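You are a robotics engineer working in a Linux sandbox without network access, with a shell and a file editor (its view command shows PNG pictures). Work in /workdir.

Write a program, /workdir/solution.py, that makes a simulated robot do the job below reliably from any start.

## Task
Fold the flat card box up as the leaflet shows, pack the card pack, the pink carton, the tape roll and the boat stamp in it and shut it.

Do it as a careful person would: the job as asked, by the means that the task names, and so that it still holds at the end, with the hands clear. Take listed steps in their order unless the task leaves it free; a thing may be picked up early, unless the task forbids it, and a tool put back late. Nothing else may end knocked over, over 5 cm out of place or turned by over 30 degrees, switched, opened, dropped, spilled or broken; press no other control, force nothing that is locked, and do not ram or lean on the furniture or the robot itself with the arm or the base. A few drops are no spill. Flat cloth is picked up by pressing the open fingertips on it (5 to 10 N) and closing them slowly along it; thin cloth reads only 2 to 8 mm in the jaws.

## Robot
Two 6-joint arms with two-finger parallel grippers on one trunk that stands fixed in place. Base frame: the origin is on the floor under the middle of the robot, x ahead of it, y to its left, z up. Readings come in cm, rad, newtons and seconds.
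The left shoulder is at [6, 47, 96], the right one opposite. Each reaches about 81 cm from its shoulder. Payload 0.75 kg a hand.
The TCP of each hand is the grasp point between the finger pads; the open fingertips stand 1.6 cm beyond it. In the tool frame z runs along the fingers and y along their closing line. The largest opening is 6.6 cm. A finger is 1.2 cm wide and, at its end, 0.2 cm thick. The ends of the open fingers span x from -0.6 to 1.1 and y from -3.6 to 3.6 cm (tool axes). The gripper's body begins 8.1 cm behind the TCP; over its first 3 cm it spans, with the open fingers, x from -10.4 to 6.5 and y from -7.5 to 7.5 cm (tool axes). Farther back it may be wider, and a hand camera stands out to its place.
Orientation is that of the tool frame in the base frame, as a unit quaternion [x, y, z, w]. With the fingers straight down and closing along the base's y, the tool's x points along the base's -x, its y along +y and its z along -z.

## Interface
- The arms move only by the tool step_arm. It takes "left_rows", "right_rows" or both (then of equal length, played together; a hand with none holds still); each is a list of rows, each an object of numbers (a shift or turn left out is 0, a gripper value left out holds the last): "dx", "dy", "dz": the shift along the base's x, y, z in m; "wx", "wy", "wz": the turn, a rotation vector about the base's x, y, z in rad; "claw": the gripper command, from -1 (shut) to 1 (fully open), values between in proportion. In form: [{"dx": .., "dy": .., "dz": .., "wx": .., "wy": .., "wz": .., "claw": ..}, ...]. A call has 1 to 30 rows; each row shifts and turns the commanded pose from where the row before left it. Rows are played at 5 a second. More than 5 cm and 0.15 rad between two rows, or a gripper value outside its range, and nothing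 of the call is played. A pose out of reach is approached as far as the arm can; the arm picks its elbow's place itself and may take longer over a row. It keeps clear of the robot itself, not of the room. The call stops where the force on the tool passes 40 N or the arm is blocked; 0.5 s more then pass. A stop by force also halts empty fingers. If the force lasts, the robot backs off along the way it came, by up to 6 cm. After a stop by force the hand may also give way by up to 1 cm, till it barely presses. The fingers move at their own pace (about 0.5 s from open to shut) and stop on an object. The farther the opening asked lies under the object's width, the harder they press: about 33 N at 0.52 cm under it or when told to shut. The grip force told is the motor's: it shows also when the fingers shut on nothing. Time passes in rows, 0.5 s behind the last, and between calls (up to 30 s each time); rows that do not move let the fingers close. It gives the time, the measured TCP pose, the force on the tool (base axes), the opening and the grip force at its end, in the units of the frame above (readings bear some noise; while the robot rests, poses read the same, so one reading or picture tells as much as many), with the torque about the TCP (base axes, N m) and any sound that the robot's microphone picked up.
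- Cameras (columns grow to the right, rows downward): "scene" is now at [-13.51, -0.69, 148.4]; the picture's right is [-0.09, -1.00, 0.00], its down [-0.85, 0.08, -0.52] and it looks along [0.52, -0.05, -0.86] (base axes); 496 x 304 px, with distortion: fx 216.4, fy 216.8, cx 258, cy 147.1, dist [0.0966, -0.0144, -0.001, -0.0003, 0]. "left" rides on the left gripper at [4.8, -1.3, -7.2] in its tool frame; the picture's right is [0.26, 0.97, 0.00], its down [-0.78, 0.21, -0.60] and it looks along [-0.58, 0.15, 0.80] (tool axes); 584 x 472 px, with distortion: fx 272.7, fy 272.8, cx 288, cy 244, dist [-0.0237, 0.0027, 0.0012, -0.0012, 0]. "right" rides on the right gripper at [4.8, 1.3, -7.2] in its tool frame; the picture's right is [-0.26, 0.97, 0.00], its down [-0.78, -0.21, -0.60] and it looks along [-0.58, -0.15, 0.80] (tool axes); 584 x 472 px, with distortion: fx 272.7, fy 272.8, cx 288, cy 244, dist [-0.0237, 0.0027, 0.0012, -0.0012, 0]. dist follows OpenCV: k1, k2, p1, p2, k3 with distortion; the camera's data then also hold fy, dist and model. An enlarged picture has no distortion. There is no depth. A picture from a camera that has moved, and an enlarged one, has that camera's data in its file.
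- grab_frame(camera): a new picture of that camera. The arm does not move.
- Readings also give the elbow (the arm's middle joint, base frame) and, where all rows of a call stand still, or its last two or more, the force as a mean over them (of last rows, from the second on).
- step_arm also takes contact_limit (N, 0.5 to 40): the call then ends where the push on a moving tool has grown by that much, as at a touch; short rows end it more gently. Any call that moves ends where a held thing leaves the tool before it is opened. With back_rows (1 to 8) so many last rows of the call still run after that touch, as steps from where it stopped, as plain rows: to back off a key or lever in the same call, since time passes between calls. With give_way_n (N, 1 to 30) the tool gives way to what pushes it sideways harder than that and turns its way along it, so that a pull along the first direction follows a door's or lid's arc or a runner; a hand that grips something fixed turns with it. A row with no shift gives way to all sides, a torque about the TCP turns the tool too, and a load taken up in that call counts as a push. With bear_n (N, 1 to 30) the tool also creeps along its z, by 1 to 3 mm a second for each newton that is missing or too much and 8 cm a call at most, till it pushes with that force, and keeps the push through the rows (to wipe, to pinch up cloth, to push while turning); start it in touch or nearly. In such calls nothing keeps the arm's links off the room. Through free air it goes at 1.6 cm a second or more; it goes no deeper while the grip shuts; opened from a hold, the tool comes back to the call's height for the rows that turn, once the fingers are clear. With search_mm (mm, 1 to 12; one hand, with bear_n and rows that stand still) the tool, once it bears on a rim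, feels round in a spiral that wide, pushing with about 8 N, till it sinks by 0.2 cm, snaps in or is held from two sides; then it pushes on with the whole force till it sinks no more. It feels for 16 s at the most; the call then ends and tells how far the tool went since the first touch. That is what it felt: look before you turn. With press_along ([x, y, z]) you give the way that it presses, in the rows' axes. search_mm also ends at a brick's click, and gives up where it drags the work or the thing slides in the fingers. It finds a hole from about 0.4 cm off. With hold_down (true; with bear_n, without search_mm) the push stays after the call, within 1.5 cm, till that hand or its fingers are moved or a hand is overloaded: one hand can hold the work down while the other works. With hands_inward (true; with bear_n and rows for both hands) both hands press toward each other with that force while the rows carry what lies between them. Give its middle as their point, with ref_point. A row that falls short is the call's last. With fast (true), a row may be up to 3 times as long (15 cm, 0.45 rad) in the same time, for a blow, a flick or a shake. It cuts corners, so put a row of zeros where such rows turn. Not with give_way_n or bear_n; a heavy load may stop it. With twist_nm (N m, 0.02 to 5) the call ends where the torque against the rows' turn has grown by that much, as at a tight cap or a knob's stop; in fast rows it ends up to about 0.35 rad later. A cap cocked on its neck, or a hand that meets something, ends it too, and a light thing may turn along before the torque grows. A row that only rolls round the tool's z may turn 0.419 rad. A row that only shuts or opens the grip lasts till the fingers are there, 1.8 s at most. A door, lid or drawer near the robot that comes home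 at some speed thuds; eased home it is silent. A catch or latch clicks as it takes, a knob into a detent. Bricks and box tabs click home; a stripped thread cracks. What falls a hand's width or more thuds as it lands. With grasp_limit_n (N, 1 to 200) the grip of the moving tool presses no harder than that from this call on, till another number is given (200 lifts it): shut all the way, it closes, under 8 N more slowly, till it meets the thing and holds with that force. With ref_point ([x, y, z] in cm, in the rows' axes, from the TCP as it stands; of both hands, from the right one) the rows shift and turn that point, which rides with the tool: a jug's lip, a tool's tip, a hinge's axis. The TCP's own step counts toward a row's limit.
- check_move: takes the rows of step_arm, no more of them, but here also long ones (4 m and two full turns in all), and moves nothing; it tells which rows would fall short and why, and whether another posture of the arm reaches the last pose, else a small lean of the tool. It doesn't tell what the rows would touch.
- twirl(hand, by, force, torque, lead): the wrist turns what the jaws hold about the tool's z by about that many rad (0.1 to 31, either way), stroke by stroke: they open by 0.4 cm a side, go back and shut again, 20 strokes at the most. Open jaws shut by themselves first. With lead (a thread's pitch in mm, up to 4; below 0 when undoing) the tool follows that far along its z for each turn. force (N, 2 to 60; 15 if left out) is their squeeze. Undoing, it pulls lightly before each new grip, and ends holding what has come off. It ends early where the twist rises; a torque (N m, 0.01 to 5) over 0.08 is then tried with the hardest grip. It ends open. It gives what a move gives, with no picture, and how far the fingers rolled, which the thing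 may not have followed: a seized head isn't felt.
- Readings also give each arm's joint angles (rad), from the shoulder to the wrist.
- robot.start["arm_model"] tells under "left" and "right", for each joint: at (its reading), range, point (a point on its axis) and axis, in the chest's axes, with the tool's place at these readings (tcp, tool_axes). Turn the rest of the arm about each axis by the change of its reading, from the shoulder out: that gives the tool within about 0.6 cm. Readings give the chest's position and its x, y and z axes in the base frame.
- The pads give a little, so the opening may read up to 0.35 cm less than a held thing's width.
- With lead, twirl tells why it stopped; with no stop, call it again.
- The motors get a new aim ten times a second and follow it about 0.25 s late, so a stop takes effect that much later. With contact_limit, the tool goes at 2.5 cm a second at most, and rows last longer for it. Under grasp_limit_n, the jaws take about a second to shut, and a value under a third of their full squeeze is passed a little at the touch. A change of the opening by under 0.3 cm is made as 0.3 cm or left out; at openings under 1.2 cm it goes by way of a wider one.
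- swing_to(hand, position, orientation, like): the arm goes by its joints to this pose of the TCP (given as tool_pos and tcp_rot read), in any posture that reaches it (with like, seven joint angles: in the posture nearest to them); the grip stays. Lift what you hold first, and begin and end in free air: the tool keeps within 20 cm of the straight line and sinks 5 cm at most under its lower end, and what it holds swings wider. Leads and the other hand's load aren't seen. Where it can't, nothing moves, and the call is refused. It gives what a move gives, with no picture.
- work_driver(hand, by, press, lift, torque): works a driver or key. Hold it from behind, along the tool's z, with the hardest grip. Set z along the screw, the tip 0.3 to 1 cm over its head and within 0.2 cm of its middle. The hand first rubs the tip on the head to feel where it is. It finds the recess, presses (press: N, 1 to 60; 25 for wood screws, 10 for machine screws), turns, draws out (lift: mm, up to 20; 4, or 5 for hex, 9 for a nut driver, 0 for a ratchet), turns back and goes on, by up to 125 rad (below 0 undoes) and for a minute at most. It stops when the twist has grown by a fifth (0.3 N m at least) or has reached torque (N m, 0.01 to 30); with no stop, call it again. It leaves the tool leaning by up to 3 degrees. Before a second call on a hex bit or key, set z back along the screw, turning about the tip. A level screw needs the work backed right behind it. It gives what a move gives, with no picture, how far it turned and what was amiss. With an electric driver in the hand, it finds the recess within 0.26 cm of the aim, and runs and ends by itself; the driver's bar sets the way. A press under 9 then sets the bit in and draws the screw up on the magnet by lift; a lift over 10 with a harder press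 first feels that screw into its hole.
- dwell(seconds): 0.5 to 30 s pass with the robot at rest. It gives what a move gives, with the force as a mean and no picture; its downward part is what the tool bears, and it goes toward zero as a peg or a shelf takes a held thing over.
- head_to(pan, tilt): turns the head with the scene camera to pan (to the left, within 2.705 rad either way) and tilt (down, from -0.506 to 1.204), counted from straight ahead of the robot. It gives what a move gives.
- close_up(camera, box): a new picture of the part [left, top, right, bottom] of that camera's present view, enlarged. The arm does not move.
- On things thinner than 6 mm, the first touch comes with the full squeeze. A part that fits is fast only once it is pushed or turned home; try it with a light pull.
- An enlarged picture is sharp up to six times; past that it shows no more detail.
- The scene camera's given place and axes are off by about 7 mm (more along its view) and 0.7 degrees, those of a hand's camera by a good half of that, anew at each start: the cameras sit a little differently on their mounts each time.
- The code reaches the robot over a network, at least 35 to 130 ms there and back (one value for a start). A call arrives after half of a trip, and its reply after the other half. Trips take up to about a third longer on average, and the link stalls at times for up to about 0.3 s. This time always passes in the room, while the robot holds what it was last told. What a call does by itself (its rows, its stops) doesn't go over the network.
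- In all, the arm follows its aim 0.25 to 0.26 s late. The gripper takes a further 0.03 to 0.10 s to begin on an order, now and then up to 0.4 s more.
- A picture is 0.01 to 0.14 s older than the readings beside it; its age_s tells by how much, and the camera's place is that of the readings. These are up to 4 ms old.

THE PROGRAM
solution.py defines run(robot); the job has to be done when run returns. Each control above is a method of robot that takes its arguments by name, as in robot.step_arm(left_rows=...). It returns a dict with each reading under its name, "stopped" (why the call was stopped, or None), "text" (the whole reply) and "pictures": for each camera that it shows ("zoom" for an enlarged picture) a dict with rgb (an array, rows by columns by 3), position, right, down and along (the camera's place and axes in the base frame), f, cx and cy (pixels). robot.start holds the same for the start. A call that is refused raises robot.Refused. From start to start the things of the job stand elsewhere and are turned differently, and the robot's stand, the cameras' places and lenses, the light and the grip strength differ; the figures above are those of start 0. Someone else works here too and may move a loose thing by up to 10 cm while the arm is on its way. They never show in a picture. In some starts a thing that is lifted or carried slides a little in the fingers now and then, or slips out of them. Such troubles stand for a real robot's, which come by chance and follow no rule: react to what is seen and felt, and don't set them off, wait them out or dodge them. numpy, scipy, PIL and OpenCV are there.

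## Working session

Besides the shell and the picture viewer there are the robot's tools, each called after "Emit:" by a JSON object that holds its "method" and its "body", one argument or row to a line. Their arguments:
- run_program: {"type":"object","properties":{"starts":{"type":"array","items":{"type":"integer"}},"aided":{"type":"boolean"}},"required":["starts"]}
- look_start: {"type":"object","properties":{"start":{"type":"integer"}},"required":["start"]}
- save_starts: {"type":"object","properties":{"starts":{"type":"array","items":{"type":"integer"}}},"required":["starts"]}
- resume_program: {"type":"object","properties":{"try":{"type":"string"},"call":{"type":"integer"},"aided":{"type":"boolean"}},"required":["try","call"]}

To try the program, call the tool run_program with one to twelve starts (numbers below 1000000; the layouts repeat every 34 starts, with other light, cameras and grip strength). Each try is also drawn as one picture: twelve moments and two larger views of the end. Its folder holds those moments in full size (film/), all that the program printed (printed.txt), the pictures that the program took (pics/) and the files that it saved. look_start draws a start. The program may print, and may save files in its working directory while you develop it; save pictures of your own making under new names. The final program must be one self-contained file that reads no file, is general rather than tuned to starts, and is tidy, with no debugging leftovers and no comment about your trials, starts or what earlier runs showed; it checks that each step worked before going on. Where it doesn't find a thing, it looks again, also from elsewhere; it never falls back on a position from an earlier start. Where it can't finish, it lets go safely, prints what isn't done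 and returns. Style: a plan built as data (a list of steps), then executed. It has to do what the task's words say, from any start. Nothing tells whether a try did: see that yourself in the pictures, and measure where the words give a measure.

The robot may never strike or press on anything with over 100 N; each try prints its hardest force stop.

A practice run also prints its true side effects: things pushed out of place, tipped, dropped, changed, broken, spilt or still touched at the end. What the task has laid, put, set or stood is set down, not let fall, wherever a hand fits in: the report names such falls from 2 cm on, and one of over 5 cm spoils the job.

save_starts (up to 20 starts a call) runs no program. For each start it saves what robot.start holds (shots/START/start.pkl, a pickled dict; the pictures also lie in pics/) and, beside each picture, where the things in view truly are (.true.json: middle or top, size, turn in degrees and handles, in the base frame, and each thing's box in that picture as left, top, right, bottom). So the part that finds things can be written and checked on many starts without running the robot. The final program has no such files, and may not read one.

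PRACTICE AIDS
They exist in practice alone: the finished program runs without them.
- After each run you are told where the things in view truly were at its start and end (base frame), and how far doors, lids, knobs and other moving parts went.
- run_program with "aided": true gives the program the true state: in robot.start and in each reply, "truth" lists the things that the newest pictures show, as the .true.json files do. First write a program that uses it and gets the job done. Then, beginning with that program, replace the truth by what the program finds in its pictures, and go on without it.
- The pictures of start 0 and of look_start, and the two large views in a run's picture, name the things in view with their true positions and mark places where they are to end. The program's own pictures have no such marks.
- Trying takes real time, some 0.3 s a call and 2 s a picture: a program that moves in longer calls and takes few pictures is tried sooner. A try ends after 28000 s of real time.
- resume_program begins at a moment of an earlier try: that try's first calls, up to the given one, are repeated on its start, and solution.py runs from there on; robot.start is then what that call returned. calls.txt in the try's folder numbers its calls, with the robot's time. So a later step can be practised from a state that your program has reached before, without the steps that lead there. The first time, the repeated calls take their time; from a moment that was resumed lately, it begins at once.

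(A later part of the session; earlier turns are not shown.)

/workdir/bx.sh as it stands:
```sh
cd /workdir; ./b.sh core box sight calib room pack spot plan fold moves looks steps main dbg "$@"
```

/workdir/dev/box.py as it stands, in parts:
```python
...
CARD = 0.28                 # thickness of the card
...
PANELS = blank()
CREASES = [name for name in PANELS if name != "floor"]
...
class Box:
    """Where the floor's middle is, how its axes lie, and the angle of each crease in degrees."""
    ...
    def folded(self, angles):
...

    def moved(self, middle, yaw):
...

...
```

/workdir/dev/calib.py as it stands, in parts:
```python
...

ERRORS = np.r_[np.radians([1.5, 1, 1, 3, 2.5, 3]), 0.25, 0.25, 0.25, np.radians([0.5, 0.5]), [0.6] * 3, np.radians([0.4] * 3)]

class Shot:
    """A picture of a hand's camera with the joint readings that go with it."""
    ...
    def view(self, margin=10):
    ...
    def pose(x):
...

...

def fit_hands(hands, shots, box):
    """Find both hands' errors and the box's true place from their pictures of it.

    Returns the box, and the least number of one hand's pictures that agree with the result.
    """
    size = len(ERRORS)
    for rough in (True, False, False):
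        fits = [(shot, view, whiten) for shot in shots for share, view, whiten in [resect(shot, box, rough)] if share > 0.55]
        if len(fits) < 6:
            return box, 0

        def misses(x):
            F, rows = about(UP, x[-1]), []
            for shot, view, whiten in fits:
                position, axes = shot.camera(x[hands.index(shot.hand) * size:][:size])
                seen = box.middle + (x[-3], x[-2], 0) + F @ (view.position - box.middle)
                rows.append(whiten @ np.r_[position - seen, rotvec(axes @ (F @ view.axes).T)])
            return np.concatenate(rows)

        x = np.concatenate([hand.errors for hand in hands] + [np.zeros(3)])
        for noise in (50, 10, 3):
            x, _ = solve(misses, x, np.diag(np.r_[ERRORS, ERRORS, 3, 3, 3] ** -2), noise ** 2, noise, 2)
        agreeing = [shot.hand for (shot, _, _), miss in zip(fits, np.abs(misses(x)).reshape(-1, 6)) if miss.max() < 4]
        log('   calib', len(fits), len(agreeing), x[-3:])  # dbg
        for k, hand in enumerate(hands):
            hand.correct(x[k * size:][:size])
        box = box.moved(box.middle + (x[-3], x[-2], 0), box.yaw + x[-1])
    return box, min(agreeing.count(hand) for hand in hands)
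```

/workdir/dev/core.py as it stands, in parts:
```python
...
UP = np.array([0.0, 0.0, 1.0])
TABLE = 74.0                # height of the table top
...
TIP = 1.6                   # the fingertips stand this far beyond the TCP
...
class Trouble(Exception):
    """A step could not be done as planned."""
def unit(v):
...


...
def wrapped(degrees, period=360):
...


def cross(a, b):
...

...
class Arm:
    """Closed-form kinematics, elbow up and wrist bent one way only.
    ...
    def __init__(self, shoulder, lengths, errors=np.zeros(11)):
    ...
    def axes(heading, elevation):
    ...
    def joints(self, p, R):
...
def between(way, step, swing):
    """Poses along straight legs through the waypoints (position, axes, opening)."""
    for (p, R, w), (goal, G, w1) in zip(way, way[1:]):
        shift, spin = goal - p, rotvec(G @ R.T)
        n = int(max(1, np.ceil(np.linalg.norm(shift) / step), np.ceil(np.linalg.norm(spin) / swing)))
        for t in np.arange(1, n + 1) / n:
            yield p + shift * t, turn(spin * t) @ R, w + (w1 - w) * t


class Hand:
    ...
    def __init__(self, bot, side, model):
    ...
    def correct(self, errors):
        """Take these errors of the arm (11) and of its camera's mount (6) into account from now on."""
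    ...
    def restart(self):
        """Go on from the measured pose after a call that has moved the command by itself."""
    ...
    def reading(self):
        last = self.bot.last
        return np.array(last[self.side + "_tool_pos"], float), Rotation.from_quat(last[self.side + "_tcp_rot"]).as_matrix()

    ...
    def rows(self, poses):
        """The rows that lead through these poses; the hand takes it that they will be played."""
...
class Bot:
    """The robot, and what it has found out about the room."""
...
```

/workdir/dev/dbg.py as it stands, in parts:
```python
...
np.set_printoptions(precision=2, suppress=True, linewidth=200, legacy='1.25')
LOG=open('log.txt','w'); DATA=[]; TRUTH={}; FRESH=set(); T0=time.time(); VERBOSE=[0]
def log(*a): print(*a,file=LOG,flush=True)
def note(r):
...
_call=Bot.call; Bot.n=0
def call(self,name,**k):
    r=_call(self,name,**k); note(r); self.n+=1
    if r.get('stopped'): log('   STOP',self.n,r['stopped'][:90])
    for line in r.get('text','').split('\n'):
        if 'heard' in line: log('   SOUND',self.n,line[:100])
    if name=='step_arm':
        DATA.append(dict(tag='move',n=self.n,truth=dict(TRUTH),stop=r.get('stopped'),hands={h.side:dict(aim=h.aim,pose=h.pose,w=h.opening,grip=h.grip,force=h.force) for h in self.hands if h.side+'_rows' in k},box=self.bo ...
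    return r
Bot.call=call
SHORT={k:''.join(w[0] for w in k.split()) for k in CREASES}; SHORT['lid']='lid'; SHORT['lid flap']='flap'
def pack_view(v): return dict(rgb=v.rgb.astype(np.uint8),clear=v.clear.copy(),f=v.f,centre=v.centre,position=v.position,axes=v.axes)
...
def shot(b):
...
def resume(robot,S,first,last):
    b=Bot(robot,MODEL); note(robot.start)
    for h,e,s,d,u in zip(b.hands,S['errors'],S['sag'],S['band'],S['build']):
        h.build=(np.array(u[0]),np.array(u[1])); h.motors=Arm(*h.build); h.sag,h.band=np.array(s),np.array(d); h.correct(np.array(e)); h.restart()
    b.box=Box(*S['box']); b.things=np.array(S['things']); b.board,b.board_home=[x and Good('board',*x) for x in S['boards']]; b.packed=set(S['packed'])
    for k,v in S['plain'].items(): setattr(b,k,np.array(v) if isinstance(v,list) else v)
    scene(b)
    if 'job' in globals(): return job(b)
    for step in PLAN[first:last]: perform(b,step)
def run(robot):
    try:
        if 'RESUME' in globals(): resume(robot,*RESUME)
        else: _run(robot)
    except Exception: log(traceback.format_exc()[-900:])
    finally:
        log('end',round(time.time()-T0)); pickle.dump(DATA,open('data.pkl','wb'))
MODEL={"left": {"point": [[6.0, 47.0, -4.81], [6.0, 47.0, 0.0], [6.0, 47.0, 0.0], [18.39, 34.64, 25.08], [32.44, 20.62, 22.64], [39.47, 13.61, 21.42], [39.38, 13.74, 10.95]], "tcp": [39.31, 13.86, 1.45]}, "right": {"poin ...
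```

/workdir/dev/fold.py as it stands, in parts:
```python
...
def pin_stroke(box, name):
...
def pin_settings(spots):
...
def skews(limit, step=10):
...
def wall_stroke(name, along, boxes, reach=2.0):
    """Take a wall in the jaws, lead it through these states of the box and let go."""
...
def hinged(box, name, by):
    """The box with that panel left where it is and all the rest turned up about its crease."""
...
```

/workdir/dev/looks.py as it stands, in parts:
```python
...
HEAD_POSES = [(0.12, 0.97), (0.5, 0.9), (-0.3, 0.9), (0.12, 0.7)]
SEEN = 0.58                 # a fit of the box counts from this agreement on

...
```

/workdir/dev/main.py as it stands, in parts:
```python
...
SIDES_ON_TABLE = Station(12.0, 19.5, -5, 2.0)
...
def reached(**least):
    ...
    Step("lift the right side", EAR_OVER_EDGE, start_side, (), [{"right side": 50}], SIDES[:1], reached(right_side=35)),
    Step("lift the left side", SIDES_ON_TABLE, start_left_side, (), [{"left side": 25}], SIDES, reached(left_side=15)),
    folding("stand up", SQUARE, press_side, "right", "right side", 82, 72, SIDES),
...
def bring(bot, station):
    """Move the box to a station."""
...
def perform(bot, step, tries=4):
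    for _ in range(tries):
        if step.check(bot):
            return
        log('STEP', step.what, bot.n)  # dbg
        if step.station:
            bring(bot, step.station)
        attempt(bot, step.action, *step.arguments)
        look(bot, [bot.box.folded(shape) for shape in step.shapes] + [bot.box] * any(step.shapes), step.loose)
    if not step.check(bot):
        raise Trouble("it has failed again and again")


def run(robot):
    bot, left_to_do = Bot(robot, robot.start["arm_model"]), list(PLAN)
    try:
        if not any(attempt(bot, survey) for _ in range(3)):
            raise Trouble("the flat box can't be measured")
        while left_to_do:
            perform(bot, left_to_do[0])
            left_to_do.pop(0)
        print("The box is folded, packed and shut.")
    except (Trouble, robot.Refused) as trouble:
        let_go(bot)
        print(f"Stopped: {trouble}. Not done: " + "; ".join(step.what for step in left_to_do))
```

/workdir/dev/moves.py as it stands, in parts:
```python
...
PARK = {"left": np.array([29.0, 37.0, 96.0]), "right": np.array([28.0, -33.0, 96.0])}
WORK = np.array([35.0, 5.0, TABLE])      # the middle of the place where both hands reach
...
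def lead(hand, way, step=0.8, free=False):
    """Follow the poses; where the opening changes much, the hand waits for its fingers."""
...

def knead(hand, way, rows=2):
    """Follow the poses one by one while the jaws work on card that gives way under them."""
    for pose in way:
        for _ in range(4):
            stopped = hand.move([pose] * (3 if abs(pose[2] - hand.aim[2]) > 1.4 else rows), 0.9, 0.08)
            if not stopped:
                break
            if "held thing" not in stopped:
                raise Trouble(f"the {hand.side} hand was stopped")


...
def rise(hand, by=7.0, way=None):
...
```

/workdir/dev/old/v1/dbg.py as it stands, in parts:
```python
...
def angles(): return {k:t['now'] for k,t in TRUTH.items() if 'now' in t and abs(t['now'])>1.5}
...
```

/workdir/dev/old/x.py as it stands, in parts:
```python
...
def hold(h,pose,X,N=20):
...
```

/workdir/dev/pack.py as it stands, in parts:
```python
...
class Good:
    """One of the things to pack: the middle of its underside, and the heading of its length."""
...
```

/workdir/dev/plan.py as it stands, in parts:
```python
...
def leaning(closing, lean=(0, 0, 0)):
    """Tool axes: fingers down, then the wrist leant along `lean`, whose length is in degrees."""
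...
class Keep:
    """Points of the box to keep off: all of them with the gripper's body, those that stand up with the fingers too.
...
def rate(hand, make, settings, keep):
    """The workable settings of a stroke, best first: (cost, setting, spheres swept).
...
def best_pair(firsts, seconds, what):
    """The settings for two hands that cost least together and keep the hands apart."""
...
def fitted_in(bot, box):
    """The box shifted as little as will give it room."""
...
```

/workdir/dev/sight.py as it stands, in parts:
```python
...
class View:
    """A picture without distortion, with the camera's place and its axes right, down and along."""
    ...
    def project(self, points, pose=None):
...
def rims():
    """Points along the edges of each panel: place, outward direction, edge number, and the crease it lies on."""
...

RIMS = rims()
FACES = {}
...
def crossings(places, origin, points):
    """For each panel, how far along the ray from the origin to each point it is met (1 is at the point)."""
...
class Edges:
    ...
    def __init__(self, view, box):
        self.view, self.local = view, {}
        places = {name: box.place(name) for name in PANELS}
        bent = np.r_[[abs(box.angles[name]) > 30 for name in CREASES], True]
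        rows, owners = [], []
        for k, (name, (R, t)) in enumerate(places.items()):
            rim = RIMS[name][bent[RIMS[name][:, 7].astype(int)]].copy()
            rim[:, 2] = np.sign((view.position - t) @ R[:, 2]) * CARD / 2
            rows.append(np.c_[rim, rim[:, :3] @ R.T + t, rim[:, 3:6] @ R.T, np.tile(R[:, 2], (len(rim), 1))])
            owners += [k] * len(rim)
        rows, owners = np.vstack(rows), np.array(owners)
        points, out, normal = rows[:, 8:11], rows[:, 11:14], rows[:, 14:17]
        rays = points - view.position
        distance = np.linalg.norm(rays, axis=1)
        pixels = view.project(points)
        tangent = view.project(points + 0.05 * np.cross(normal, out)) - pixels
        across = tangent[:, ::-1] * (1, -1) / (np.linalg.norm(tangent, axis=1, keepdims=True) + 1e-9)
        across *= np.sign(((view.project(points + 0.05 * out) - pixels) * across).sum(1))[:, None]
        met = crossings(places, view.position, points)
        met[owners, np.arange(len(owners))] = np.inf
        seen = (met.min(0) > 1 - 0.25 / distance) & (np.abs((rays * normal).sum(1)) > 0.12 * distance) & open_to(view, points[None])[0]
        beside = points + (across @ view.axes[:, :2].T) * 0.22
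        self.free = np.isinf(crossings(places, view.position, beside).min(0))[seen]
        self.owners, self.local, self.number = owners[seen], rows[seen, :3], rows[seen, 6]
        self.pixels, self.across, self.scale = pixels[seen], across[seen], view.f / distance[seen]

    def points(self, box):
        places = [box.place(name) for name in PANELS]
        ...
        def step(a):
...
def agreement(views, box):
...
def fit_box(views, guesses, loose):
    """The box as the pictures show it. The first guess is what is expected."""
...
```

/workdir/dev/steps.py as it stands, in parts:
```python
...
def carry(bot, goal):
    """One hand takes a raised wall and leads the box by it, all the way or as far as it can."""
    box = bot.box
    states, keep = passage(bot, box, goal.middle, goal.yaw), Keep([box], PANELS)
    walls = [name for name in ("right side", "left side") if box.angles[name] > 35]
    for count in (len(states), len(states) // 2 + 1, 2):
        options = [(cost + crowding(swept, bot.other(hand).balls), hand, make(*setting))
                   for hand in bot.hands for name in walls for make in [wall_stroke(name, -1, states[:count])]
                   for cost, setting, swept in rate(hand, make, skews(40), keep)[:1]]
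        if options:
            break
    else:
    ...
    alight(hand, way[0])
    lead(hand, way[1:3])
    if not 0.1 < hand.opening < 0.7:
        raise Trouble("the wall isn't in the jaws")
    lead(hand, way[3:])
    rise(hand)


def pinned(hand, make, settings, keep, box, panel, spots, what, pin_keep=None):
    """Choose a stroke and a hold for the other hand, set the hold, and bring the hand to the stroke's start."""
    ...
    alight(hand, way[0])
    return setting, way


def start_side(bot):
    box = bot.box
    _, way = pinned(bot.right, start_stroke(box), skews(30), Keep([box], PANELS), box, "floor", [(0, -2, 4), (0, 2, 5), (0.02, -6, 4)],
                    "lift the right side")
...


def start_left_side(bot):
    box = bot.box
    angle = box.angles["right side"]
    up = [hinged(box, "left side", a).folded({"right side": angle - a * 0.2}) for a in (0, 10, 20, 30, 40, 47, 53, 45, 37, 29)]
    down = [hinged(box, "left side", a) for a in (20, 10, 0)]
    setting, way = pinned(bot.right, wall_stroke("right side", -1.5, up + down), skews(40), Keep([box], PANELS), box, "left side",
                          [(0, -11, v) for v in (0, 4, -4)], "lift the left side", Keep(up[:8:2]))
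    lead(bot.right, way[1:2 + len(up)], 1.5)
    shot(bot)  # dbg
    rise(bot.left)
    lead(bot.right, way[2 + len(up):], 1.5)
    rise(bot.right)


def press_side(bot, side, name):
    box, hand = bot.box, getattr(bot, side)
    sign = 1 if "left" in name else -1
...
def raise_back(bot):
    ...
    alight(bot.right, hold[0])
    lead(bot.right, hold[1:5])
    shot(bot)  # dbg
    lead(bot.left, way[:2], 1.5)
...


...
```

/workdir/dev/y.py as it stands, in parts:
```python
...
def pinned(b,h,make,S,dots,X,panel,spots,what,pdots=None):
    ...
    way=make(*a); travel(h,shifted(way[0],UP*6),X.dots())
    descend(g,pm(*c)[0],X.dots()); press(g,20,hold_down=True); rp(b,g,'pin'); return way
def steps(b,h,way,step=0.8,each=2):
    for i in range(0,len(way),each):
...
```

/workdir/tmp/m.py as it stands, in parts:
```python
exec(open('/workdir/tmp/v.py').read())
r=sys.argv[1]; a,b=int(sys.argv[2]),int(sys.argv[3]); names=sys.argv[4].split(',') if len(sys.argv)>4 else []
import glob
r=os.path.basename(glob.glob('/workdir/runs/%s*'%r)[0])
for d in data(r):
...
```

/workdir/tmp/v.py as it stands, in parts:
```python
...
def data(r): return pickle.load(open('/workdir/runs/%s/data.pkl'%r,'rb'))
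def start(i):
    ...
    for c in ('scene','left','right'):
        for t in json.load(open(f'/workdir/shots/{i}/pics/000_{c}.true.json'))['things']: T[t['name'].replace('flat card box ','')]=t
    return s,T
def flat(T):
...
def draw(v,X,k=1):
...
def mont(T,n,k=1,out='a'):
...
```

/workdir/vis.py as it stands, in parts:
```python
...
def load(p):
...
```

```bash
cd /workdir; cat > tmp/l1.py <<'E'
exec(open('/workdir/tmp/v.py').read())
import glob
def unpack(d):
    v=View.__new__(View); pic=dict(rgb=d['rgb'],f=d['f'],cx=d['centre'][0],cy=d['centre'][1],position=d['position'],right=d['axes'][:,0],down=d['axes'][:,1],along=d['axes'][:,2])
    g=cv2.GaussianBlur; cv2.GaussianBlur=lambda a,*k:a
    try: v.__init__(pic)
    finally: cv2.GaussianBlur=g
    v.clear=d['clear']; return v
SHORT={k:''.join(w[0] for w in k.split()) for k in CREASES}; SHORT['lid']='lid'; SHORT['lid flap']='flap'
def looks(r): return [d for d in data(os.path.basename(glob.glob('/workdir/runs/%s*'%r)[0])) if d['tag']=='look']
def report(d,X,views):
    TR=d['truth']; T=TR.get('flat card box'); e=''
    if T: e='err %s %.1f'%(np.round((X.middle-T['centre'])[:2],2),wrapped(X.yaw-T['yaw']))
    print(d['n'],'%.2f'%agreement(views,X),['%.2f'%agreement([v],X) for v in views],e,' '.join('%s:%d'%(SHORT[k],round(X.angles[k]))+('(%d)'%round(TR[k]['now']) if k in TR and abs(TR[k]['now']-X.angles[k])>2 else '') for k in CREASES if k in d['loose'] or (k in TR and abs(TR[k]['now']-X.angles[k])>8)))
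if __name__=='__main__' and sys.argv[0].endswith('l1.py'):
  for r in sys.argv[1:]:
    for d in looks(r):
        views=[unpack(v) for v in d['views']]; t=time.time()
        X=fit_box(views,[Box(*g) for g in d['guesses']],d['loose']); print('%.1fs'%(time.time()-t),end=' '); report(d,X,views)
    mont([draw(v,X,1) for v in views],2,1.2)
E
python3 tmp/l1.py 065
```

```text
1.2s 74 0.68 ['0.81', '0.66', '0.56'] err [0.72 0.26] 0.9 rs:0 ls:-1
1.8s 96 0.68 ['0.73', '0.63', '0.69'] err [0.64 0.24] 0.8 rs:44(47)
2.4s 109 0.67 ['0.73', '0.62', '0.65'] err [0.67 0.42] 0.7 rs:39(44) ls:-1
2.3s 132 0.63 ['0.74', '0.61', '0.54'] err [0.64 0.32] 0.7 rs:35(39) ls:15(18)
1.2s 155 0.67 ['0.82', '0.65', '0.55'] err [0.68 0.33] 1.3 rs:30(34) ls:8(11)
1.2s 158 0.68 ['0.82', '0.65', '0.55'] err [0.67 0.34] 1.3 rs:30(34) ls:8(11)
1.2s 161 0.68 ['0.82', '0.65', '0.55'] err [0.67 0.34] 1.3 rs:29(34) ls:8(11)
```

View /workdir/tmp/a.png

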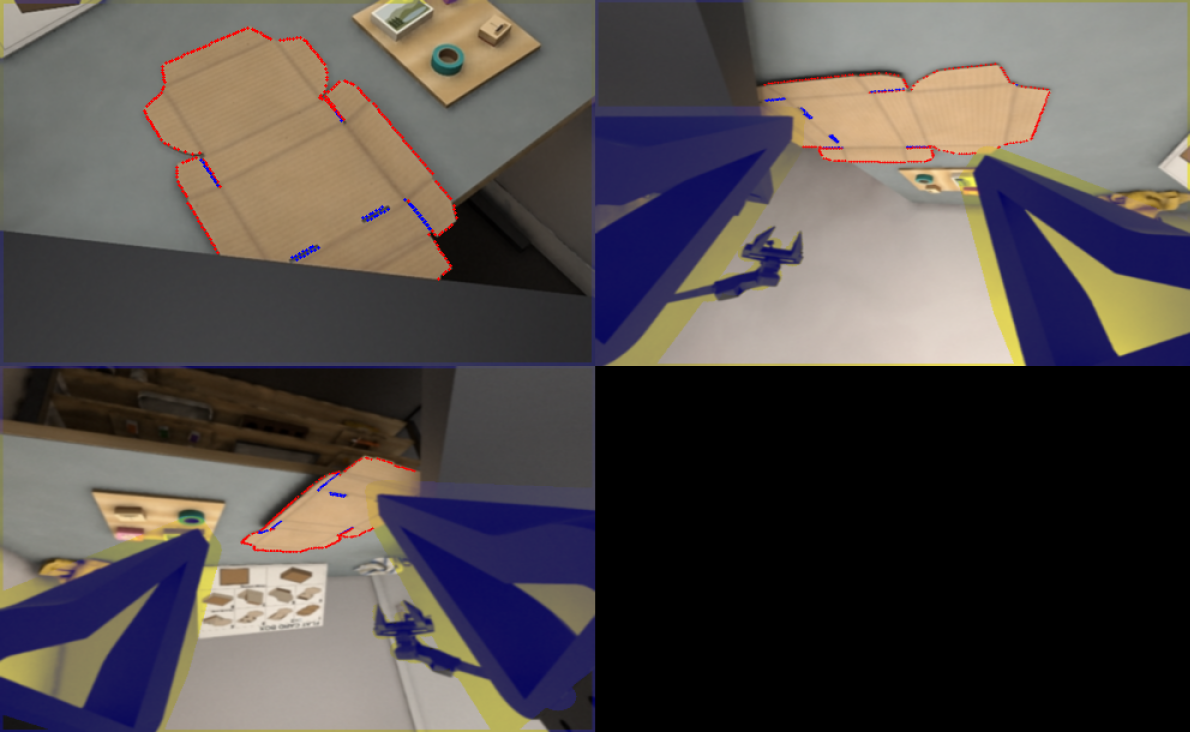

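```bash
cd /workdir; cat dev/old/v1/cal.py | cut -c1-600; cat > tmp/c1.py <<'E'
exec(open('/workdir/tmp/l1.py').read())
r=os.path.basename(glob.glob('/workdir/runs/%s*'%sys.argv[1])[0]); D=[d for d in data(r) if d['tag']=='shots'][0]
s,T=start(int(r.split('start')[1])%34)
class Rb: pass
rb=Rb(); rb.start=s
def mk():
    b=Bot(rb,s['arm_model']); S=[]
    for side,pic,reading,op,other in D['data']:
        h=getattr(b,side); x=Shot.__new__(Shot); x.hand=h; x.picture=pic; x.q=h.motors.joints(*reading); x.opening=op; x.reading=reading; x.other=other; x.plain=View(pic); S.append(x)
    return b,S
def log(*a): print(*a)
b,S=mk(); t=time.time(); X,n=fit_hands(b.hands,S,Box(*D['box'])); print(time.time()-t)
TB=flat(T); print('box',X.middle,X.yaw,'true',TB.middle,TB.yaw)
sc=np.r_[[57.3]*6,1,1,1,57.3,57.3,1,1,1,[57.3]*3]
for h in b.hands: print(h.side,h.errors*sc)
# same with the box held at the truth
b2,S2=mk()
for h,g in zip(b2.hands,b.hands): h.correct(g.errors)
src=open('/workdir/dev/calib.py').read(); src=src[src.index('def fit_hands'):].replace('3, 3, 3] ** -2','1e-3,1e-3,1e-5] ** -2').replace('fit_hands','fit2'); exec(src)
X2,n=fit2(b2.hands,S2,TB)
for h in b2.hands: print(h.side,h.errors*sc)
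F=TB.axes@X.axes.T
for d in data(r):
    if d['tag']=='move' and d['n']>60:
        for k,hh in d['hands'].items():
            p,R=hh['pose']
            if p[2]<80 and d['n']%3==0:
                q=getattr(b,k).arm.joints(p,R); p2,R2=getattr(b2,k).arm.pose(q)
                print(d['n'],k,p, TB.middle+F@(p+TIP*R[:,2]-X.middle)-(p2+TIP*R2[:,2]))
E
python3 tmp/c1.py 065
```

```text
CAL={(1, 'right'): [0.0246, 0.0081, -0.0057, -0.0692, -0.0657, -0.011, -1.4231, 0.1332, 0.0969, -0.0095, 0.0075, 0.0293, 0.1802, -0.2763, -0.0044, -0.0002, -0.0004], (1, 'left'): [0.0169, -0.0029, 0.0079, -0.0513, 0.0004, -0.0225, 0.2606, 0.2204, 0.0758, -0.0054, -0.0036, -0.5419, 0.2393, 0.0889, 0.0057, 0.0036, -0.0005], (2, 'right'): [-0.0052, -0.0033, -0.0053, 0.0172, -0.0008, -0.0457, -0.2696, -0.147, 0.0418, -0.0002, -0.0036, -0.364, 0.0034, -0.2126, 0.0053, 0.0023, -0.0008], (2, 'left'): [-0.0155, -0.0104, -0.0016, 0.0612, -0.0348, 0.0329, -0.6264, -0.5109, -0.0187, 0.0025, -0.0085, 0.17
   calib 10 9 [1.83 0.4  0.82]
   calib 16 16 [0.   0.01 0.08]
   calib 16 16 [0.   0.   0.01]
4.105091094970703
box [37.91 12.15 74.14] -43.19009730838857 true [37.42 11.74 74.14] -44.214543088476155
left [ 2.07 -0.04  0.55 -2.93 -0.05 -1.29  0.07  0.    0.19 -0.22 -0.15 -0.56  0.27  0.13  0.34  0.24 -0.03]
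right [ 2.24  0.1  -0.3  -3.98 -3.87 -0.76 -0.07 -0.    0.15 -0.18  0.43  0.03  0.19 -0.18 -0.23 -0.02 -0.02]
   calib 16 16 [ 0. -0.  0.]
   calib 16 16 [ 0. -0.  0.]
   calib 16 16 [ 0. -0.  0.]
left [ 1.11 -0.07  0.54 -2.92 -0.05 -1.24  0.17  0.12  0.2  -0.23 -0.16 -0.55  0.27  0.13  0.34  0.23 -0.03]
right [ 1.68  0.33 -0.12 -3.97 -3.86 -0.36 -1.18 -0.02  0.11 -0.25  0.34  0.06  0.18 -0.13 -0.26 -0.06 -0.01]
63 right [40.42  8.85 76.19] [-0.   -0.05 -0.09]
66 left [40.6  14.01 75.93] [ 0. -0. -0.]
66 right [32.32  0.25 76.02] [-0.07  0.03 -0.07]
84 left [28.28 10.19 75.96] [-0.    0.01 -0.  ]
87 right [27.95 -9.33 78.17] [-0.13  0.09 -0.05]
102 right [37.87 -7.27 79.81] [-0.1  -0.02 -0.08]
117 left [28.04 17.1  78.36] [ 0.    0.01 -0.  ]
141 left [26.87 17.52 75.93] [ 0.    0.01 -0.  ]
144 right [40.76 -4.4  78.44] [-0.09 -0.05 -0.09]
```

```bash
cd /workdir; cp dev/sight.py tmp/sight_old.py; python3 - <<'E'
s=open('/workdir/dev/sight.py').read()
old="""        self.free = np.isinf(crossings(places, view.position, beside).min(0))[seen]
        self.owners, self.local, self.number = owners[seen], rows[seen, :3], rows[seen, 6]
        self.pixels, self.across, self.scale = pixels[seen], across[seen], view.f / distance[seen]
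"""
new="""        free = np.isinf(crossings(places, view.position, beside).min(0))
        rows[free & ((rays * out).sum(1) < 0), 2] *= FAR
        self.free, self.owners, self.local, self.number = free[seen], owners[seen], rows[seen, :3], rows[seen, 6]
        self.pixels, self.across = view.project(self.points(box)), across[seen]
"""
assert old in s
s=s.replace(old,new).replace("RIMS = rims()","import os; FAR=float(os.environ.get('FAR',-1))\nRIMS = rims()")
open('/workdir/dev/sight.py','w').write(s)
E
grep -n "\.scale" dev/*.py; for f in 1 0 -1; do echo FAR $f; FAR=$f python3 tmp/l1.py 065 | head -5;  FAR=$f python3 tmp/c1.py 065 | sed -n '3,7p;11,13p'; done
```

```text
FAR 1
1.2s 74 0.68 ['0.81', '0.66', '0.56'] err [0.72 0.26] 0.9 rs:0 ls:-1
1.7s 96 0.68 ['0.73', '0.63', '0.69'] err [0.64 0.24] 0.8 rs:44(47)
2.4s 109 0.67 ['0.73', '0.62', '0.65'] err [0.67 0.42] 0.7 rs:39(44) ls:-1
2.3s 132 0.63 ['0.74', '0.61', '0.54'] err [0.64 0.32] 0.7 rs:35(39) ls:15(18)
1.1s 155 0.67 ['0.82', '0.65', '0.55'] err [0.68 0.33] 1.3 rs:30(34) ls:8(11)
   calib 16 16 [0.   0.   0.01]
3.869107723236084
box [37.91 12.15 74.14] -43.19009730855931 true [37.42 11.74 74.14] -44.214543088476155
left [ 2.07 -0.04  0.55 -2.93 -0.05 -1.29  0.07  0.    0.19 -0.22 -0.15 -0.56  0.27  0.13  0.34  0.24 -0.03]
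right [ 2.24  0.1  -0.3  -3.98 -3.87 -0.76 -0.07 -0.    0.15 -0.18  0.43  0.03  0.19 -0.18 -0.23 -0.02 -0.02]
left [ 1.11 -0.07  0.54 -2.92 -0.05 -1.24  0.17  0.12  0.2  -0.23 -0.16 -0.55  0.27  0.13  0.34  0.23 -0.03]
right [ 1.68  0.33 -0.12 -3.97 -3.86 -0.36 -1.18 -0.02  0.11 -0.25  0.34  0.06  0.18 -0.13 -0.26 -0.06 -0.01]
63 right [40.42  8.85 76.19] [-0.   -0.05 -0.09]
FAR 0
1.1s 74 0.68 ['0.82', '0.66', '0.57'] err [0.7  0.26] 0.8 rs:0 ls:0
1.6s 96 0.68 ['0.73', '0.62', '0.67'] err [0.64 0.22] 0.8 rs:46
2.3s 109 0.67 ['0.74', '0.62', '0.63'] err [0.65 0.41] 0.5 rs:42(44) ls:1
2.2s 132 0.63 ['0.74', '0.61', '0.54'] err [0.64 0.31] 0.6 rs:37(39) ls:17
2.2s 155 0.60 ['0.73', '0.58', '0.49'] err [0.66 0.33] 1.2 rs:31(34) ls:10
   calib 16 16 [0. 0. 0.]
3.845374822616577
box [37.91 12.12 74.14] -43.17356234699576 true [37.42 11.74 74.14] -44.214543088476155
left [ 2.06 -0.12  0.53 -2.94 -0.04 -1.32  0.07  0.02  0.09 -0.29 -0.2  -0.54  0.26  0.04  0.34  0.22 -0.03]
right [ 2.24  0.2  -0.21 -3.98 -3.89 -0.76 -0.07 -0.02  0.1  -0.19  0.41  0.04  0.17 -0.19 -0.25 -0.03 -0.02]
left [ 1.09 -0.14  0.52 -2.93 -0.04 -1.26  0.17  0.17  0.1  -0.3  -0.21 -0.53  0.26  0.05  0.33  0.22 -0.03]
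right [ 1.67  0.39 -0.05 -3.97 -3.88 -0.35 -1.2  -0.01  0.07 -0.25  0.31  0.07  0.16 -0.13 -0.29 -0.06 -0.01]
63 right [40.42  8.85 76.19] [ 0.   -0.05 -0.09]
FAR -1
1.1s 74 0.68 ['0.83', '0.66', '0.56'] err [0.7  0.24] 0.8 rs:0 ls:2
1.7s 96 0.67 ['0.74', '0.62', '0.64'] err [0.62 0.23] 0.7 rs:46
2.2s 109 0.67 ['0.74', '0.61', '0.63'] err [0.64 0.41] 0.5 rs:43 ls:3(0)
1.1s 132 0.65 ['0.76', '0.61', '0.57'] err [0.65 0.3 ] 0.6 rs:39 ls:18
2.3s 155 0.60 ['0.73', '0.58', '0.48'] err [0.65 0.33] 1.1 rs:33 ls:12
   calib 16 16 [0.01 0.   0.01]
3.8502397537231445
box [37.91 12.1  74.14] -43.155859288620285 true [37.42 11.74 74.14] -44.214543088476155
left [ 2.04 -0.1   0.55 -2.95 -0.04 -1.38  0.07  0.03 -0.04 -0.35 -0.27 -0.52  0.24 -0.02  0.33  0.19 -0.03]
right [ 2.24  0.22 -0.18 -3.98 -3.89 -0.77 -0.07 -0.03  0.03 -0.17  0.38  0.07  0.15 -0.23 -0.26 -0.07 -0.02]
left [ 1.05 -0.13  0.55 -2.94 -0.03 -1.32  0.18  0.2  -0.03 -0.36 -0.28 -0.52  0.25 -0.02  0.32  0.19 -0.03]
right [ 1.68  0.39 -0.03 -3.97 -3.88 -0.34 -1.2  -0.    0.01 -0.22  0.28  0.09  0.15 -0.17 -0.31 -0.1  -0.01]
63 right [40.42  8.85 76.19] [ 0.   -0.05 -0.09]
```

```bash
cd /workdir; python3 - <<'E'
import re
def sub(f,old,new,n=1):
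    s=open('/workdir/dev/'+f).read(); assert s.count(old)>=1,(f,old); open('/workdir/dev/'+f,'w').write(s.replace(old,new))
sub('sight.py',"import os; FAR=float(os.environ.get('FAR',-1))\n","")
sub('sight.py',"*= FAR","*= -1")
sub('looks.py',"SEEN = 0.58 ","SEEN = 0.5  ")
sub('calib.py',"0.25, 0.25, 0.25, np","0.5, 0.4, 0.2, np")
sub('dbg.py',"    r=_call(self,name,**k); note(r); self.n+=1","    t=time.time(); r=_call(self,name,**k); note(r); self.n+=1; u=SPENT.setdefault(name,[0,0]); u[0]+=1; u[1]+=time.time()-t")
sub('dbg.py',"VERBOSE=[0]","VERBOSE=[0]; SPENT={}")
sub('dbg.py',"log('end',round(time.time()-T0));","log('end',round(time.time()-T0),'cpu',round(time.process_time()),{k:(a,round(b)) for k,(a,b) in SPENT.items()});")
E
cat > tmp/ed.py <<'E'
def sub(f,old,new):
    s=open('/workdir/dev/'+f).read(); assert s.count(old)==1,(f,s.count(old),old); open('/workdir/dev/'+f,'w').write(s.replace(old,new))
def fn(f,name,new):
    """replace a top-level def/class"""
    import re
    s=open('/workdir/dev/'+f).read(); m=re.search(r'^(def|class) %s\b.*?(?=^\S|\Z)'%name,s,re.S|re.M); assert m,(f,name)
    body=m.group(0); tail=body[len(body.rstrip('\n')):]
    open('/workdir/dev/'+f,'w').write(s[:m.start()]+(new.strip('\n')+tail if new else '')+s[m.end():])
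E
cat > tmp/rs.py <<'E'
# usage: rs.py run step [last]  -> writes dev/r.py with the state saved before that step, prints the call number
import sys,pickle,glob,numpy as np
np.set_printoptions(threshold=10**7,legacy='1.25')
r=glob.glob('/workdir/runs/%s*'%sys.argv[1])[0]; D=pickle.load(open(r+'/data.pkl','rb')); k=int(sys.argv[2])
d=[d for d in D if d['tag']=='state' and d['step']==k][0]
def plain(x):
    if isinstance(x,np.ndarray): return np.round(x,6).tolist()
    if isinstance(x,dict): return {a:plain(b) for a,b in x.items()}
    if isinstance(x,(list,tuple)): return [plain(a) for a in x]
    if isinstance(x,np.generic): return x.item()
    return x
open('/workdir/dev/r.py','w').write('\nRESUME=%r\nN0=%d\n'%((plain(d['state']),int(sys.argv[4]) if len(sys.argv)>4 else k,int(sys.argv[3]) if len(sys.argv)>3 else 99),d['n']))
print(r,'call',d['n'])
E
python3 - <<'E'
exec(open('/workdir/tmp/ed.py').read())
sub('dbg.py',"b=Bot(robot,MODEL); note(robot.start)","b=Bot(robot,MODEL); note(robot.start); b.n=N0")
E
cat > tmp/p2.py <<'E'
# offline bot from a saved state: st(run,step)
import os; os.environ['MODS']='core box sight calib room pack spot plan fold moves looks steps main'
exec(open('/workdir/tmp/l1.py').read())
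def log(*a): print(*a)
class Rb: pass
def offline(i=1):
    s,T=start(i); rb=Rb(); rb.start=dict(s); b=Bot(rb,s['arm_model']); return b
def put(h,pose):
    p,R=h.motors.pose(h.arm.joints(*pose[:2])); L=h.bot.last; L[h.side+'_tool_pos']=p; L[h.side+'_tcp_rot']=Rotation.from_matrix(R).as_quat(); h.restart()
def parked(b):
    for h in b.hands:
        away=unit((PARK[h.side]-WORK)*(1,1,0)); put(h,(PARK[h.side],leaning(cross(away,UP),away*36)))
def st(run,step):
    r=os.path.basename(glob.glob('/workdir/runs/%s*'%run)[0]); S=[d for d in data(r) if d['tag']=='state' and d['step']==step][0]['state']; b=offline()
    for h,e,u in zip(b.hands,S['errors'],S['build']): h.build=u; h.motors=Arm(*u); h.correct(e)
    b.box=Box(*S['box']); b.things=S['things']; b.board,b.board_home=[x and Good('board',*x) for x in S['boards']]
    for k,v in S['plain'].items(): setattr(b,k,v)
    parked(b); return b
def station(b,s):
    along=cross(b.inward,UP); m=b.inward*(b.edge+s.inset)+along*s.along+UP*(TABLE+CARD/2)
    return fitted_in(b,b.box.moved(m,np.degrees(np.arctan2(along[1],along[0]))+s.yaw))
E
cat > tmp/t1.py <<'E'
exec(open('/workdir/tmp/p2.py').read())
b=st('065',1); box=station(b,SIDES_ON_TABLE).folded({'right side':45})
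for top in (53,60,68,75):
  for k in (0.2,0.1,0):
    angle=45
    up=[hinged(box,'left side',a).folded({'right side':angle-a*k}) for a in list(np.linspace(0,top,8))+list(np.linspace(top,0.55*top,4)[1:])]
    down=[hinged(box,'left side',a) for a in (20,10,0)]
    print(top,k,end=' ')
    try: best_pair(rate(b.right,wall_stroke('right side',-1.5,up+down),skews(40),Keep([box],PANELS)),rate(b.left,pin_stroke(box,'left side'),pin_settings([(0,-11,v) for v in (0,4,-4)]),Keep(up[:8])),'x')
    except Trouble as e: print(e)
E
python3 tmp/t1.py
```

```text
53 0.2    chose x [0.15 0.   0.  ] ((-10, 1), (-11, 4, 0, 0, 90))
53 0.1    chose x [0.2 0.  0. ] ((-20, 1), (-11, 4, 0, 0, 90))
53 0    chose x [0.15 0.1  0.  ] ((-10, 1), (-11, 4, 15, 45, 135))
60 0.2    chose x [0.2  0.   0.14] ((-20, 1), (-11, 4, 0, 0, 180))
60 0.1    chose x [0.2 0.1 0. ] ((-20, 1), (-11, 4, 15, 45, 180))
60 0    chose x [0.2 0.1 0. ] ((-20, 1), (-11, 4, 15, 45, 180))
68 0.2    chose x [0.2  0.26 0.  ] ((-20, 1), (-11, 4, 15, 90, 90))
68 0.1    chose x [0.3  0.26 0.  ] ((-30, 1), (-11, 4, 15, 90, 90))
68 0    chose x [0.3  0.26 0.  ] ((-30, 1), (-11, 4, 15, 90, 90))
75 0.2    chose x [0.3  0.26 0.03] ((-30, 1), (-11, 4, 15, 90, 180))
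75 0.1    chose x [0.3  0.26 0.13] ((-30, 1), (-11, 4, 15, 90, 180))
75 0    chose x [0.46 0.34 0.  ] ((-30, 1), (-11, 4, 30, 90, 90))
```

```bash
cd /workdir; python3 - <<'E'
exec(open('/workdir/tmp/ed.py').read())
fn('steps.py','start_left_side','''
def start_left_side(bot):
    """The left side stays pinned to the table while the rest is turned up by the right side."""
    box = bot.box
    angle = box.angles["right side"]
    up = [hinged(box, "left side", a).folded({"right side": angle - a * 0.1}) for a in (0, 10, 20, 30, 40, 50, 58, 66, 55, 45, 36)]
    down = [hinged(box, "left side", a) for a in (24, 12, 0)]
    way = pinned(bot.right, wall_stroke("right side", -1.5, up + down), skews(40), Keep([box], PANELS), box, "left side",
                 [(0, -10.4, v) for v in (0, 4, -4)], "lift the left side", Keep(up[:9:2], ("floor",)))
    seize(bot.right, way[1:3])
    lead(bot.right, way[3:2 + len(up)], 1.5)
    shot(bot)  # dbg
    rise(bot.left)
    lead(bot.right, way[2 + len(up):], 1.5)
    rise(bot.right)
''')
s=open('/workdir/dev/steps.py').read().replace("_, way = pinned(","way = pinned(").replace("    return setting, way\n","    return way\n"); open('/workdir/dev/steps.py','w').write(s)
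sub('steps.py','''    lead(hand, way[1:3])
    if not 0.1 < hand.opening < 0.7:
        raise Trouble("the wall isn't in the jaws")
''','''    seize(hand, way[1:3])
''')
sub('steps.py','''    lead(bot.right, hold[1:5])
''','''    seize(bot.right, hold[1:3])
    lead(bot.right, hold[3:5])
''')
sub('moves.py','''def knead(''','''def seize(hand, way):
    """Follow the poses, the last of which shuts the jaws on card."""
    lead(hand, way)
    if not 0.1 < hand.opening < 1.3:
        raise Trouble(f"the card isn't in the {hand.side} hand's jaws")


def knead(''')
sub('main.py',"reached(left_side=15)","reached(left_side=13)")
sub('main.py','''    for _ in range(tries):
        if step.check(bot):
            return
        log('STEP', step.what, bot.n)  # dbg
        if step.station:
            bring(bot, step.station)
''','''    for failures in range(tries):
        if step.check(bot):
            return
        log('STEP', step.what, bot.n)  # dbg
        if step.station:
            bring(bot, step.station._replace(play=1.0) if failures else step.station)
''')
E
./bx.sh
```

```text
(no output)
```

Emit:
{"method": "run_program", "body": {
  "starts": [1,3],
  "aided": true
}}

```text
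start 1: the program ran to its end; ended at 766 s after 373 calls; force stops 2, the hardest at 54 N; side effects: none; picture: runs/066_start1/film.png
truly, at the start (base frame, cm): flat card box middle [37.4, 11.7, 74.1], turned -44.0 degrees; card pack middle [59.2, -4.0, 75.7], turned -43.0 degrees; flat card box inside top [37.5, 11.8, 74.3], turned -44.0 degrees; pink carton middle [65.4, -10.5, 75.7], turned -54.0 degrees; tape roll middle [52.0, -10.2, 75.7], turned 133.0 degrees; boat stamp middle [57.8, -16.4, 75.7], turned -37.0 degrees; flat card box right front ear middle [38.8, -2.3, 74.1], turned to -0.0 degrees (shut 90.0, open 0.0); flat card box left front ear middle [23.4, 12.8, 74.1], turned to -0.0 degrees (shut 90.0, open 0.0); flat card box front wall middle [31.3, 5.4, 74.1], turned to -0.0 degrees (shut 90.0, open 0.0); flat card box wall top middle [29.5, 3.6, 74.1], turned to -0.0 degrees (shut 90.0, open 0.0); flat card box inner wall middle [27.8, 1.9, 74.1], turned to 0.0 degrees (shut 90.0, open 0.0); flat card box left side middle [29.7, 19.3, 74.1], turned to 0.0 degrees (shut 90.0, open 0.0); flat card box left back ear middle [35.8, 25.5, 74.1], turned to 0.0 degrees (shut 90.0, open 0.0); flat card box right side middle [45.2, 4.2, 74.1], turned to 0.0 degrees (shut 90.0, open 0.0); flat card box back wall middle [43.6, 18.0, 74.1], turned to -0.0 degrees (shut 90.0, open 0.0); goods board middle [58.0, -10.0, 74.4], turned -47.0 degrees
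truly, at the end (base frame, cm): flat card box middle [33.3, 6.1, 74.2], turned -48.0 degrees; card pack middle [59.2, -4.0, 75.7], turned -43.0 degrees; flat card box inside top [33.5, 6.2, 74.3], turned -48.0 degrees; pink carton middle [65.4, -10.5, 75.7], turned -54.0 degrees; tape roll middle [52.0, -10.2, 75.7], turned 133.0 degrees; boat stamp middle [57.8, -16.4, 75.7], turned -37.0 degrees; flat card box left lid wing middle [39.8, 25.0, 75.0], turned to 2.7 degrees (shut 90.0, open 0.0); flat card box lid flap middle [51.9, 22.7, 75.4], turned to 0.5 degrees (shut 90.0, open 0.0); flat card box lid middle [46.1, 17.5, 74.9], turned to -0.8 degrees (shut 90.0, open 0.0); flat card box left back ear middle [33.1, 19.3, 76.0], turned to -21.2 degrees (shut 90.0, open 0.0); flat card box back wall middle [39.9, 12.0, 74.3], turned to 4.7 degrees (shut 90.0, open 0.0); flat card box right lid wing middle [52.8, 10.3, 74.9], turned to 0.6 degrees (shut 90.0, open 0.0); flat card box left side middle [27.2, 12.9, 76.3], turned to 77.1 degrees (shut 90.0, open 0.0); flat card box right front ear middle [32.9, -2.8, 76.8], turned to 91.6 degrees (shut 90.0, open 0.0); flat card box right back ear middle [46.4, 4.1, 76.0], turned to -28.8 degrees (shut 90.0, open 0.0); flat card box inner wall middle [23.1, -3.1, 74.2], turned to -0.2 degrees (shut 90.0, open 0.0)
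truly, parts that move: flat card box right front ear turns from 90 (shut) to 0 (open) degrees: -0 at the start, -52 to 172 on the way, 91.6 at the end; flat card box left front ear turns from 90 (shut) to 0 (open) degrees: -0 at the start, -52.3 to -0 on the way, -21.1 at the end; flat card box front wall turns from 90 (shut) to 0 (open) degrees: -0 at the start, -4 to 0.6 on the way, -0 at the end; flat card box wall top turns from 90 (shut) to 0 (open) degrees: -0 at the start, -1.5 to 1 on the way, 1 at the end; flat card box inner wall turns from 90 (shut) to 0 (open) degrees: 0 at the start, -1.5 to 0 on the way, -0.2 at the end; flat card box left side turns from 90 (shut) to 0 (open) degrees: 0 at the start, 0 to 153.6 on the way, 77.1 at the end; flat card box left back ear turns from 90 (shut) to 0 (open) degrees: 0 at the start, -52.2 to 1.2 on the way, -21.2 at the end; flat card box right side turns from 90 (shut) to 0 (open) degrees: 0 at the start, 0 to 153.7 on the way, 78.8 at the end
fold_ear: the right hand was stopped
fold_ear: the left hand was stopped
fold_ear: the left arm can't get to [33. 21. 81.]

start 3: the program ran to its end; ended at 891 s after 445 calls; force stops 3, the hardest at 48 N; side effects: none; picture: runs/066_start3/film.png
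truly, at the start (base frame, cm): flat card box middle [37.2, 11.5, 74.1], turned -45.0 degrees; card pack middle [58.1, -3.0, 75.7], turned -45.0 degrees; flat card box inside top [37.3, 11.6, 74.3], turned -45.0 degrees; pink carton middle [64.0, -9.8, 75.7], turned -56.0 degrees; tape roll middle [50.6, -8.8, 75.7], turned 131.0 degrees; boat stamp middle [56.2, -15.3, 75.7], turned -39.0 degrees; flat card box front wall middle [31.0, 5.2, 74.1], turned to -0.0 degrees (shut 90.0, open 0.0); flat card box wall top middle [29.2, 3.5, 74.1], turned to -0.0 degrees (shut 90.0, open 0.0); flat card box left side middle [29.6, 19.1, 74.1], turned to 0.0 degrees (shut 90.0, open 0.0); flat card box left front ear middle [23.2, 12.7, 74.1], turned to -0.0 degrees (shut 90.0, open 0.0); flat card box inner wall middle [27.5, 1.7, 74.1], turned to 0.0 degrees (shut 90.0, open 0.0); flat card box back wall middle [43.5, 17.7, 74.1], turned to -0.0 degrees (shut 90.0, open 0.0); flat card box right side middle [44.9, 3.8, 74.1], turned to 0.0 degrees (shut 90.0, open 0.0); flat card box right front ear middle [38.5, -2.6, 74.1], turned to -0.0 degrees (shut 90.0, open 0.0); flat card box left back ear middle [35.8, 25.3, 74.1], turned to 0.0 degrees (shut 90.0, open 0.0); flat card box right back ear middle [51.0, 10.0, 74.1], turned to 0.0 degrees (shut 90.0, open 0.0)
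truly, at the end (base frame, cm): flat card box middle [34.3, 5.7, 74.2], turned -49.0 degrees; card pack middle [58.1, -3.0, 75.7], turned -45.0 degrees; flat card box inside top [34.4, 5.8, 74.3], turned -49.0 degrees; pink carton middle [64.0, -9.8, 75.7], turned -56.0 degrees; tape roll middle [51.0, -8.7, 75.7], turned 135.0 degrees; boat stamp middle [56.2, -15.3, 75.7], turned -39.0 degrees; flat card box right front ear middle [33.8, -3.2, 76.7], turned to 91.3 degrees (shut 90.0, open 0.0); flat card box inner wall middle [24.0, -3.4, 74.2], turned to 0.4 degrees (shut 90.0, open 0.0); flat card box wall top middle [25.8, -1.8, 74.2], turned to 1.2 degrees (shut 90.0, open 0.0); flat card box front wall middle [27.7, -0.2, 74.2], turned to -0.0 degrees (shut 90.0, open 0.0); flat card box right side middle [40.2, -1.1, 76.3], turned to 80.2 degrees (shut 90.0, open 0.0); striped hand towel middle [29.0, 66.1, 75.7], its own corners [[32.5, 55.5, 74.3], [21.1, 64.1, 74.1], [29.4, 71.5, 79.1], [36.8, 68.2, 74.1]], 36% lying open; goods board middle [56.6, -8.9, 74.4], turned -49.0 degrees
truly, parts that move: flat card box front wall turns from 90 (shut) to 0 (open) degrees: -0 at the start, -3.6 to 0.6 on the way, -0 at the end; flat card box wall top turns from 90 (shut) to 0 (open) degrees: -0 at the start, -1.5 to 2.3 on the way, 1.2 at the end; flat card box left side turns from 90 (shut) to 0 (open) degrees: 0 at the start, 0 to 153.3 on the way, 79.6 at the end; flat card box left front ear turns from 90 (shut) to 0 (open) degrees: -0 at the start, -50.7 to 0.2 on the way, -24.7 at the end; flat card box inner wall turns from 90 (shut) to 0 (open) degrees: 0 at the start, -1.5 to 0.4 on the way, 0.4 at the end; flat card box back wall turns from 90 (shut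) to 0 (open) degrees: -0 at the start, -0 to 11.8 on the way, 4.1 at the end; flat card box right side turns from 90 (shut) to 0 (open) degrees: 0 at the start, 0 to 153 on the way, 80.2 at the end; flat card box right front ear turns from 90 (shut) to 0 (open) degrees: -0 at the start, -49.7 to 172.1 on the way, 91.3 at the end
fold_ear: the right hand was stopped
fold_ear: the left hand was stopped
fold_ear: the left hand was stopped
```

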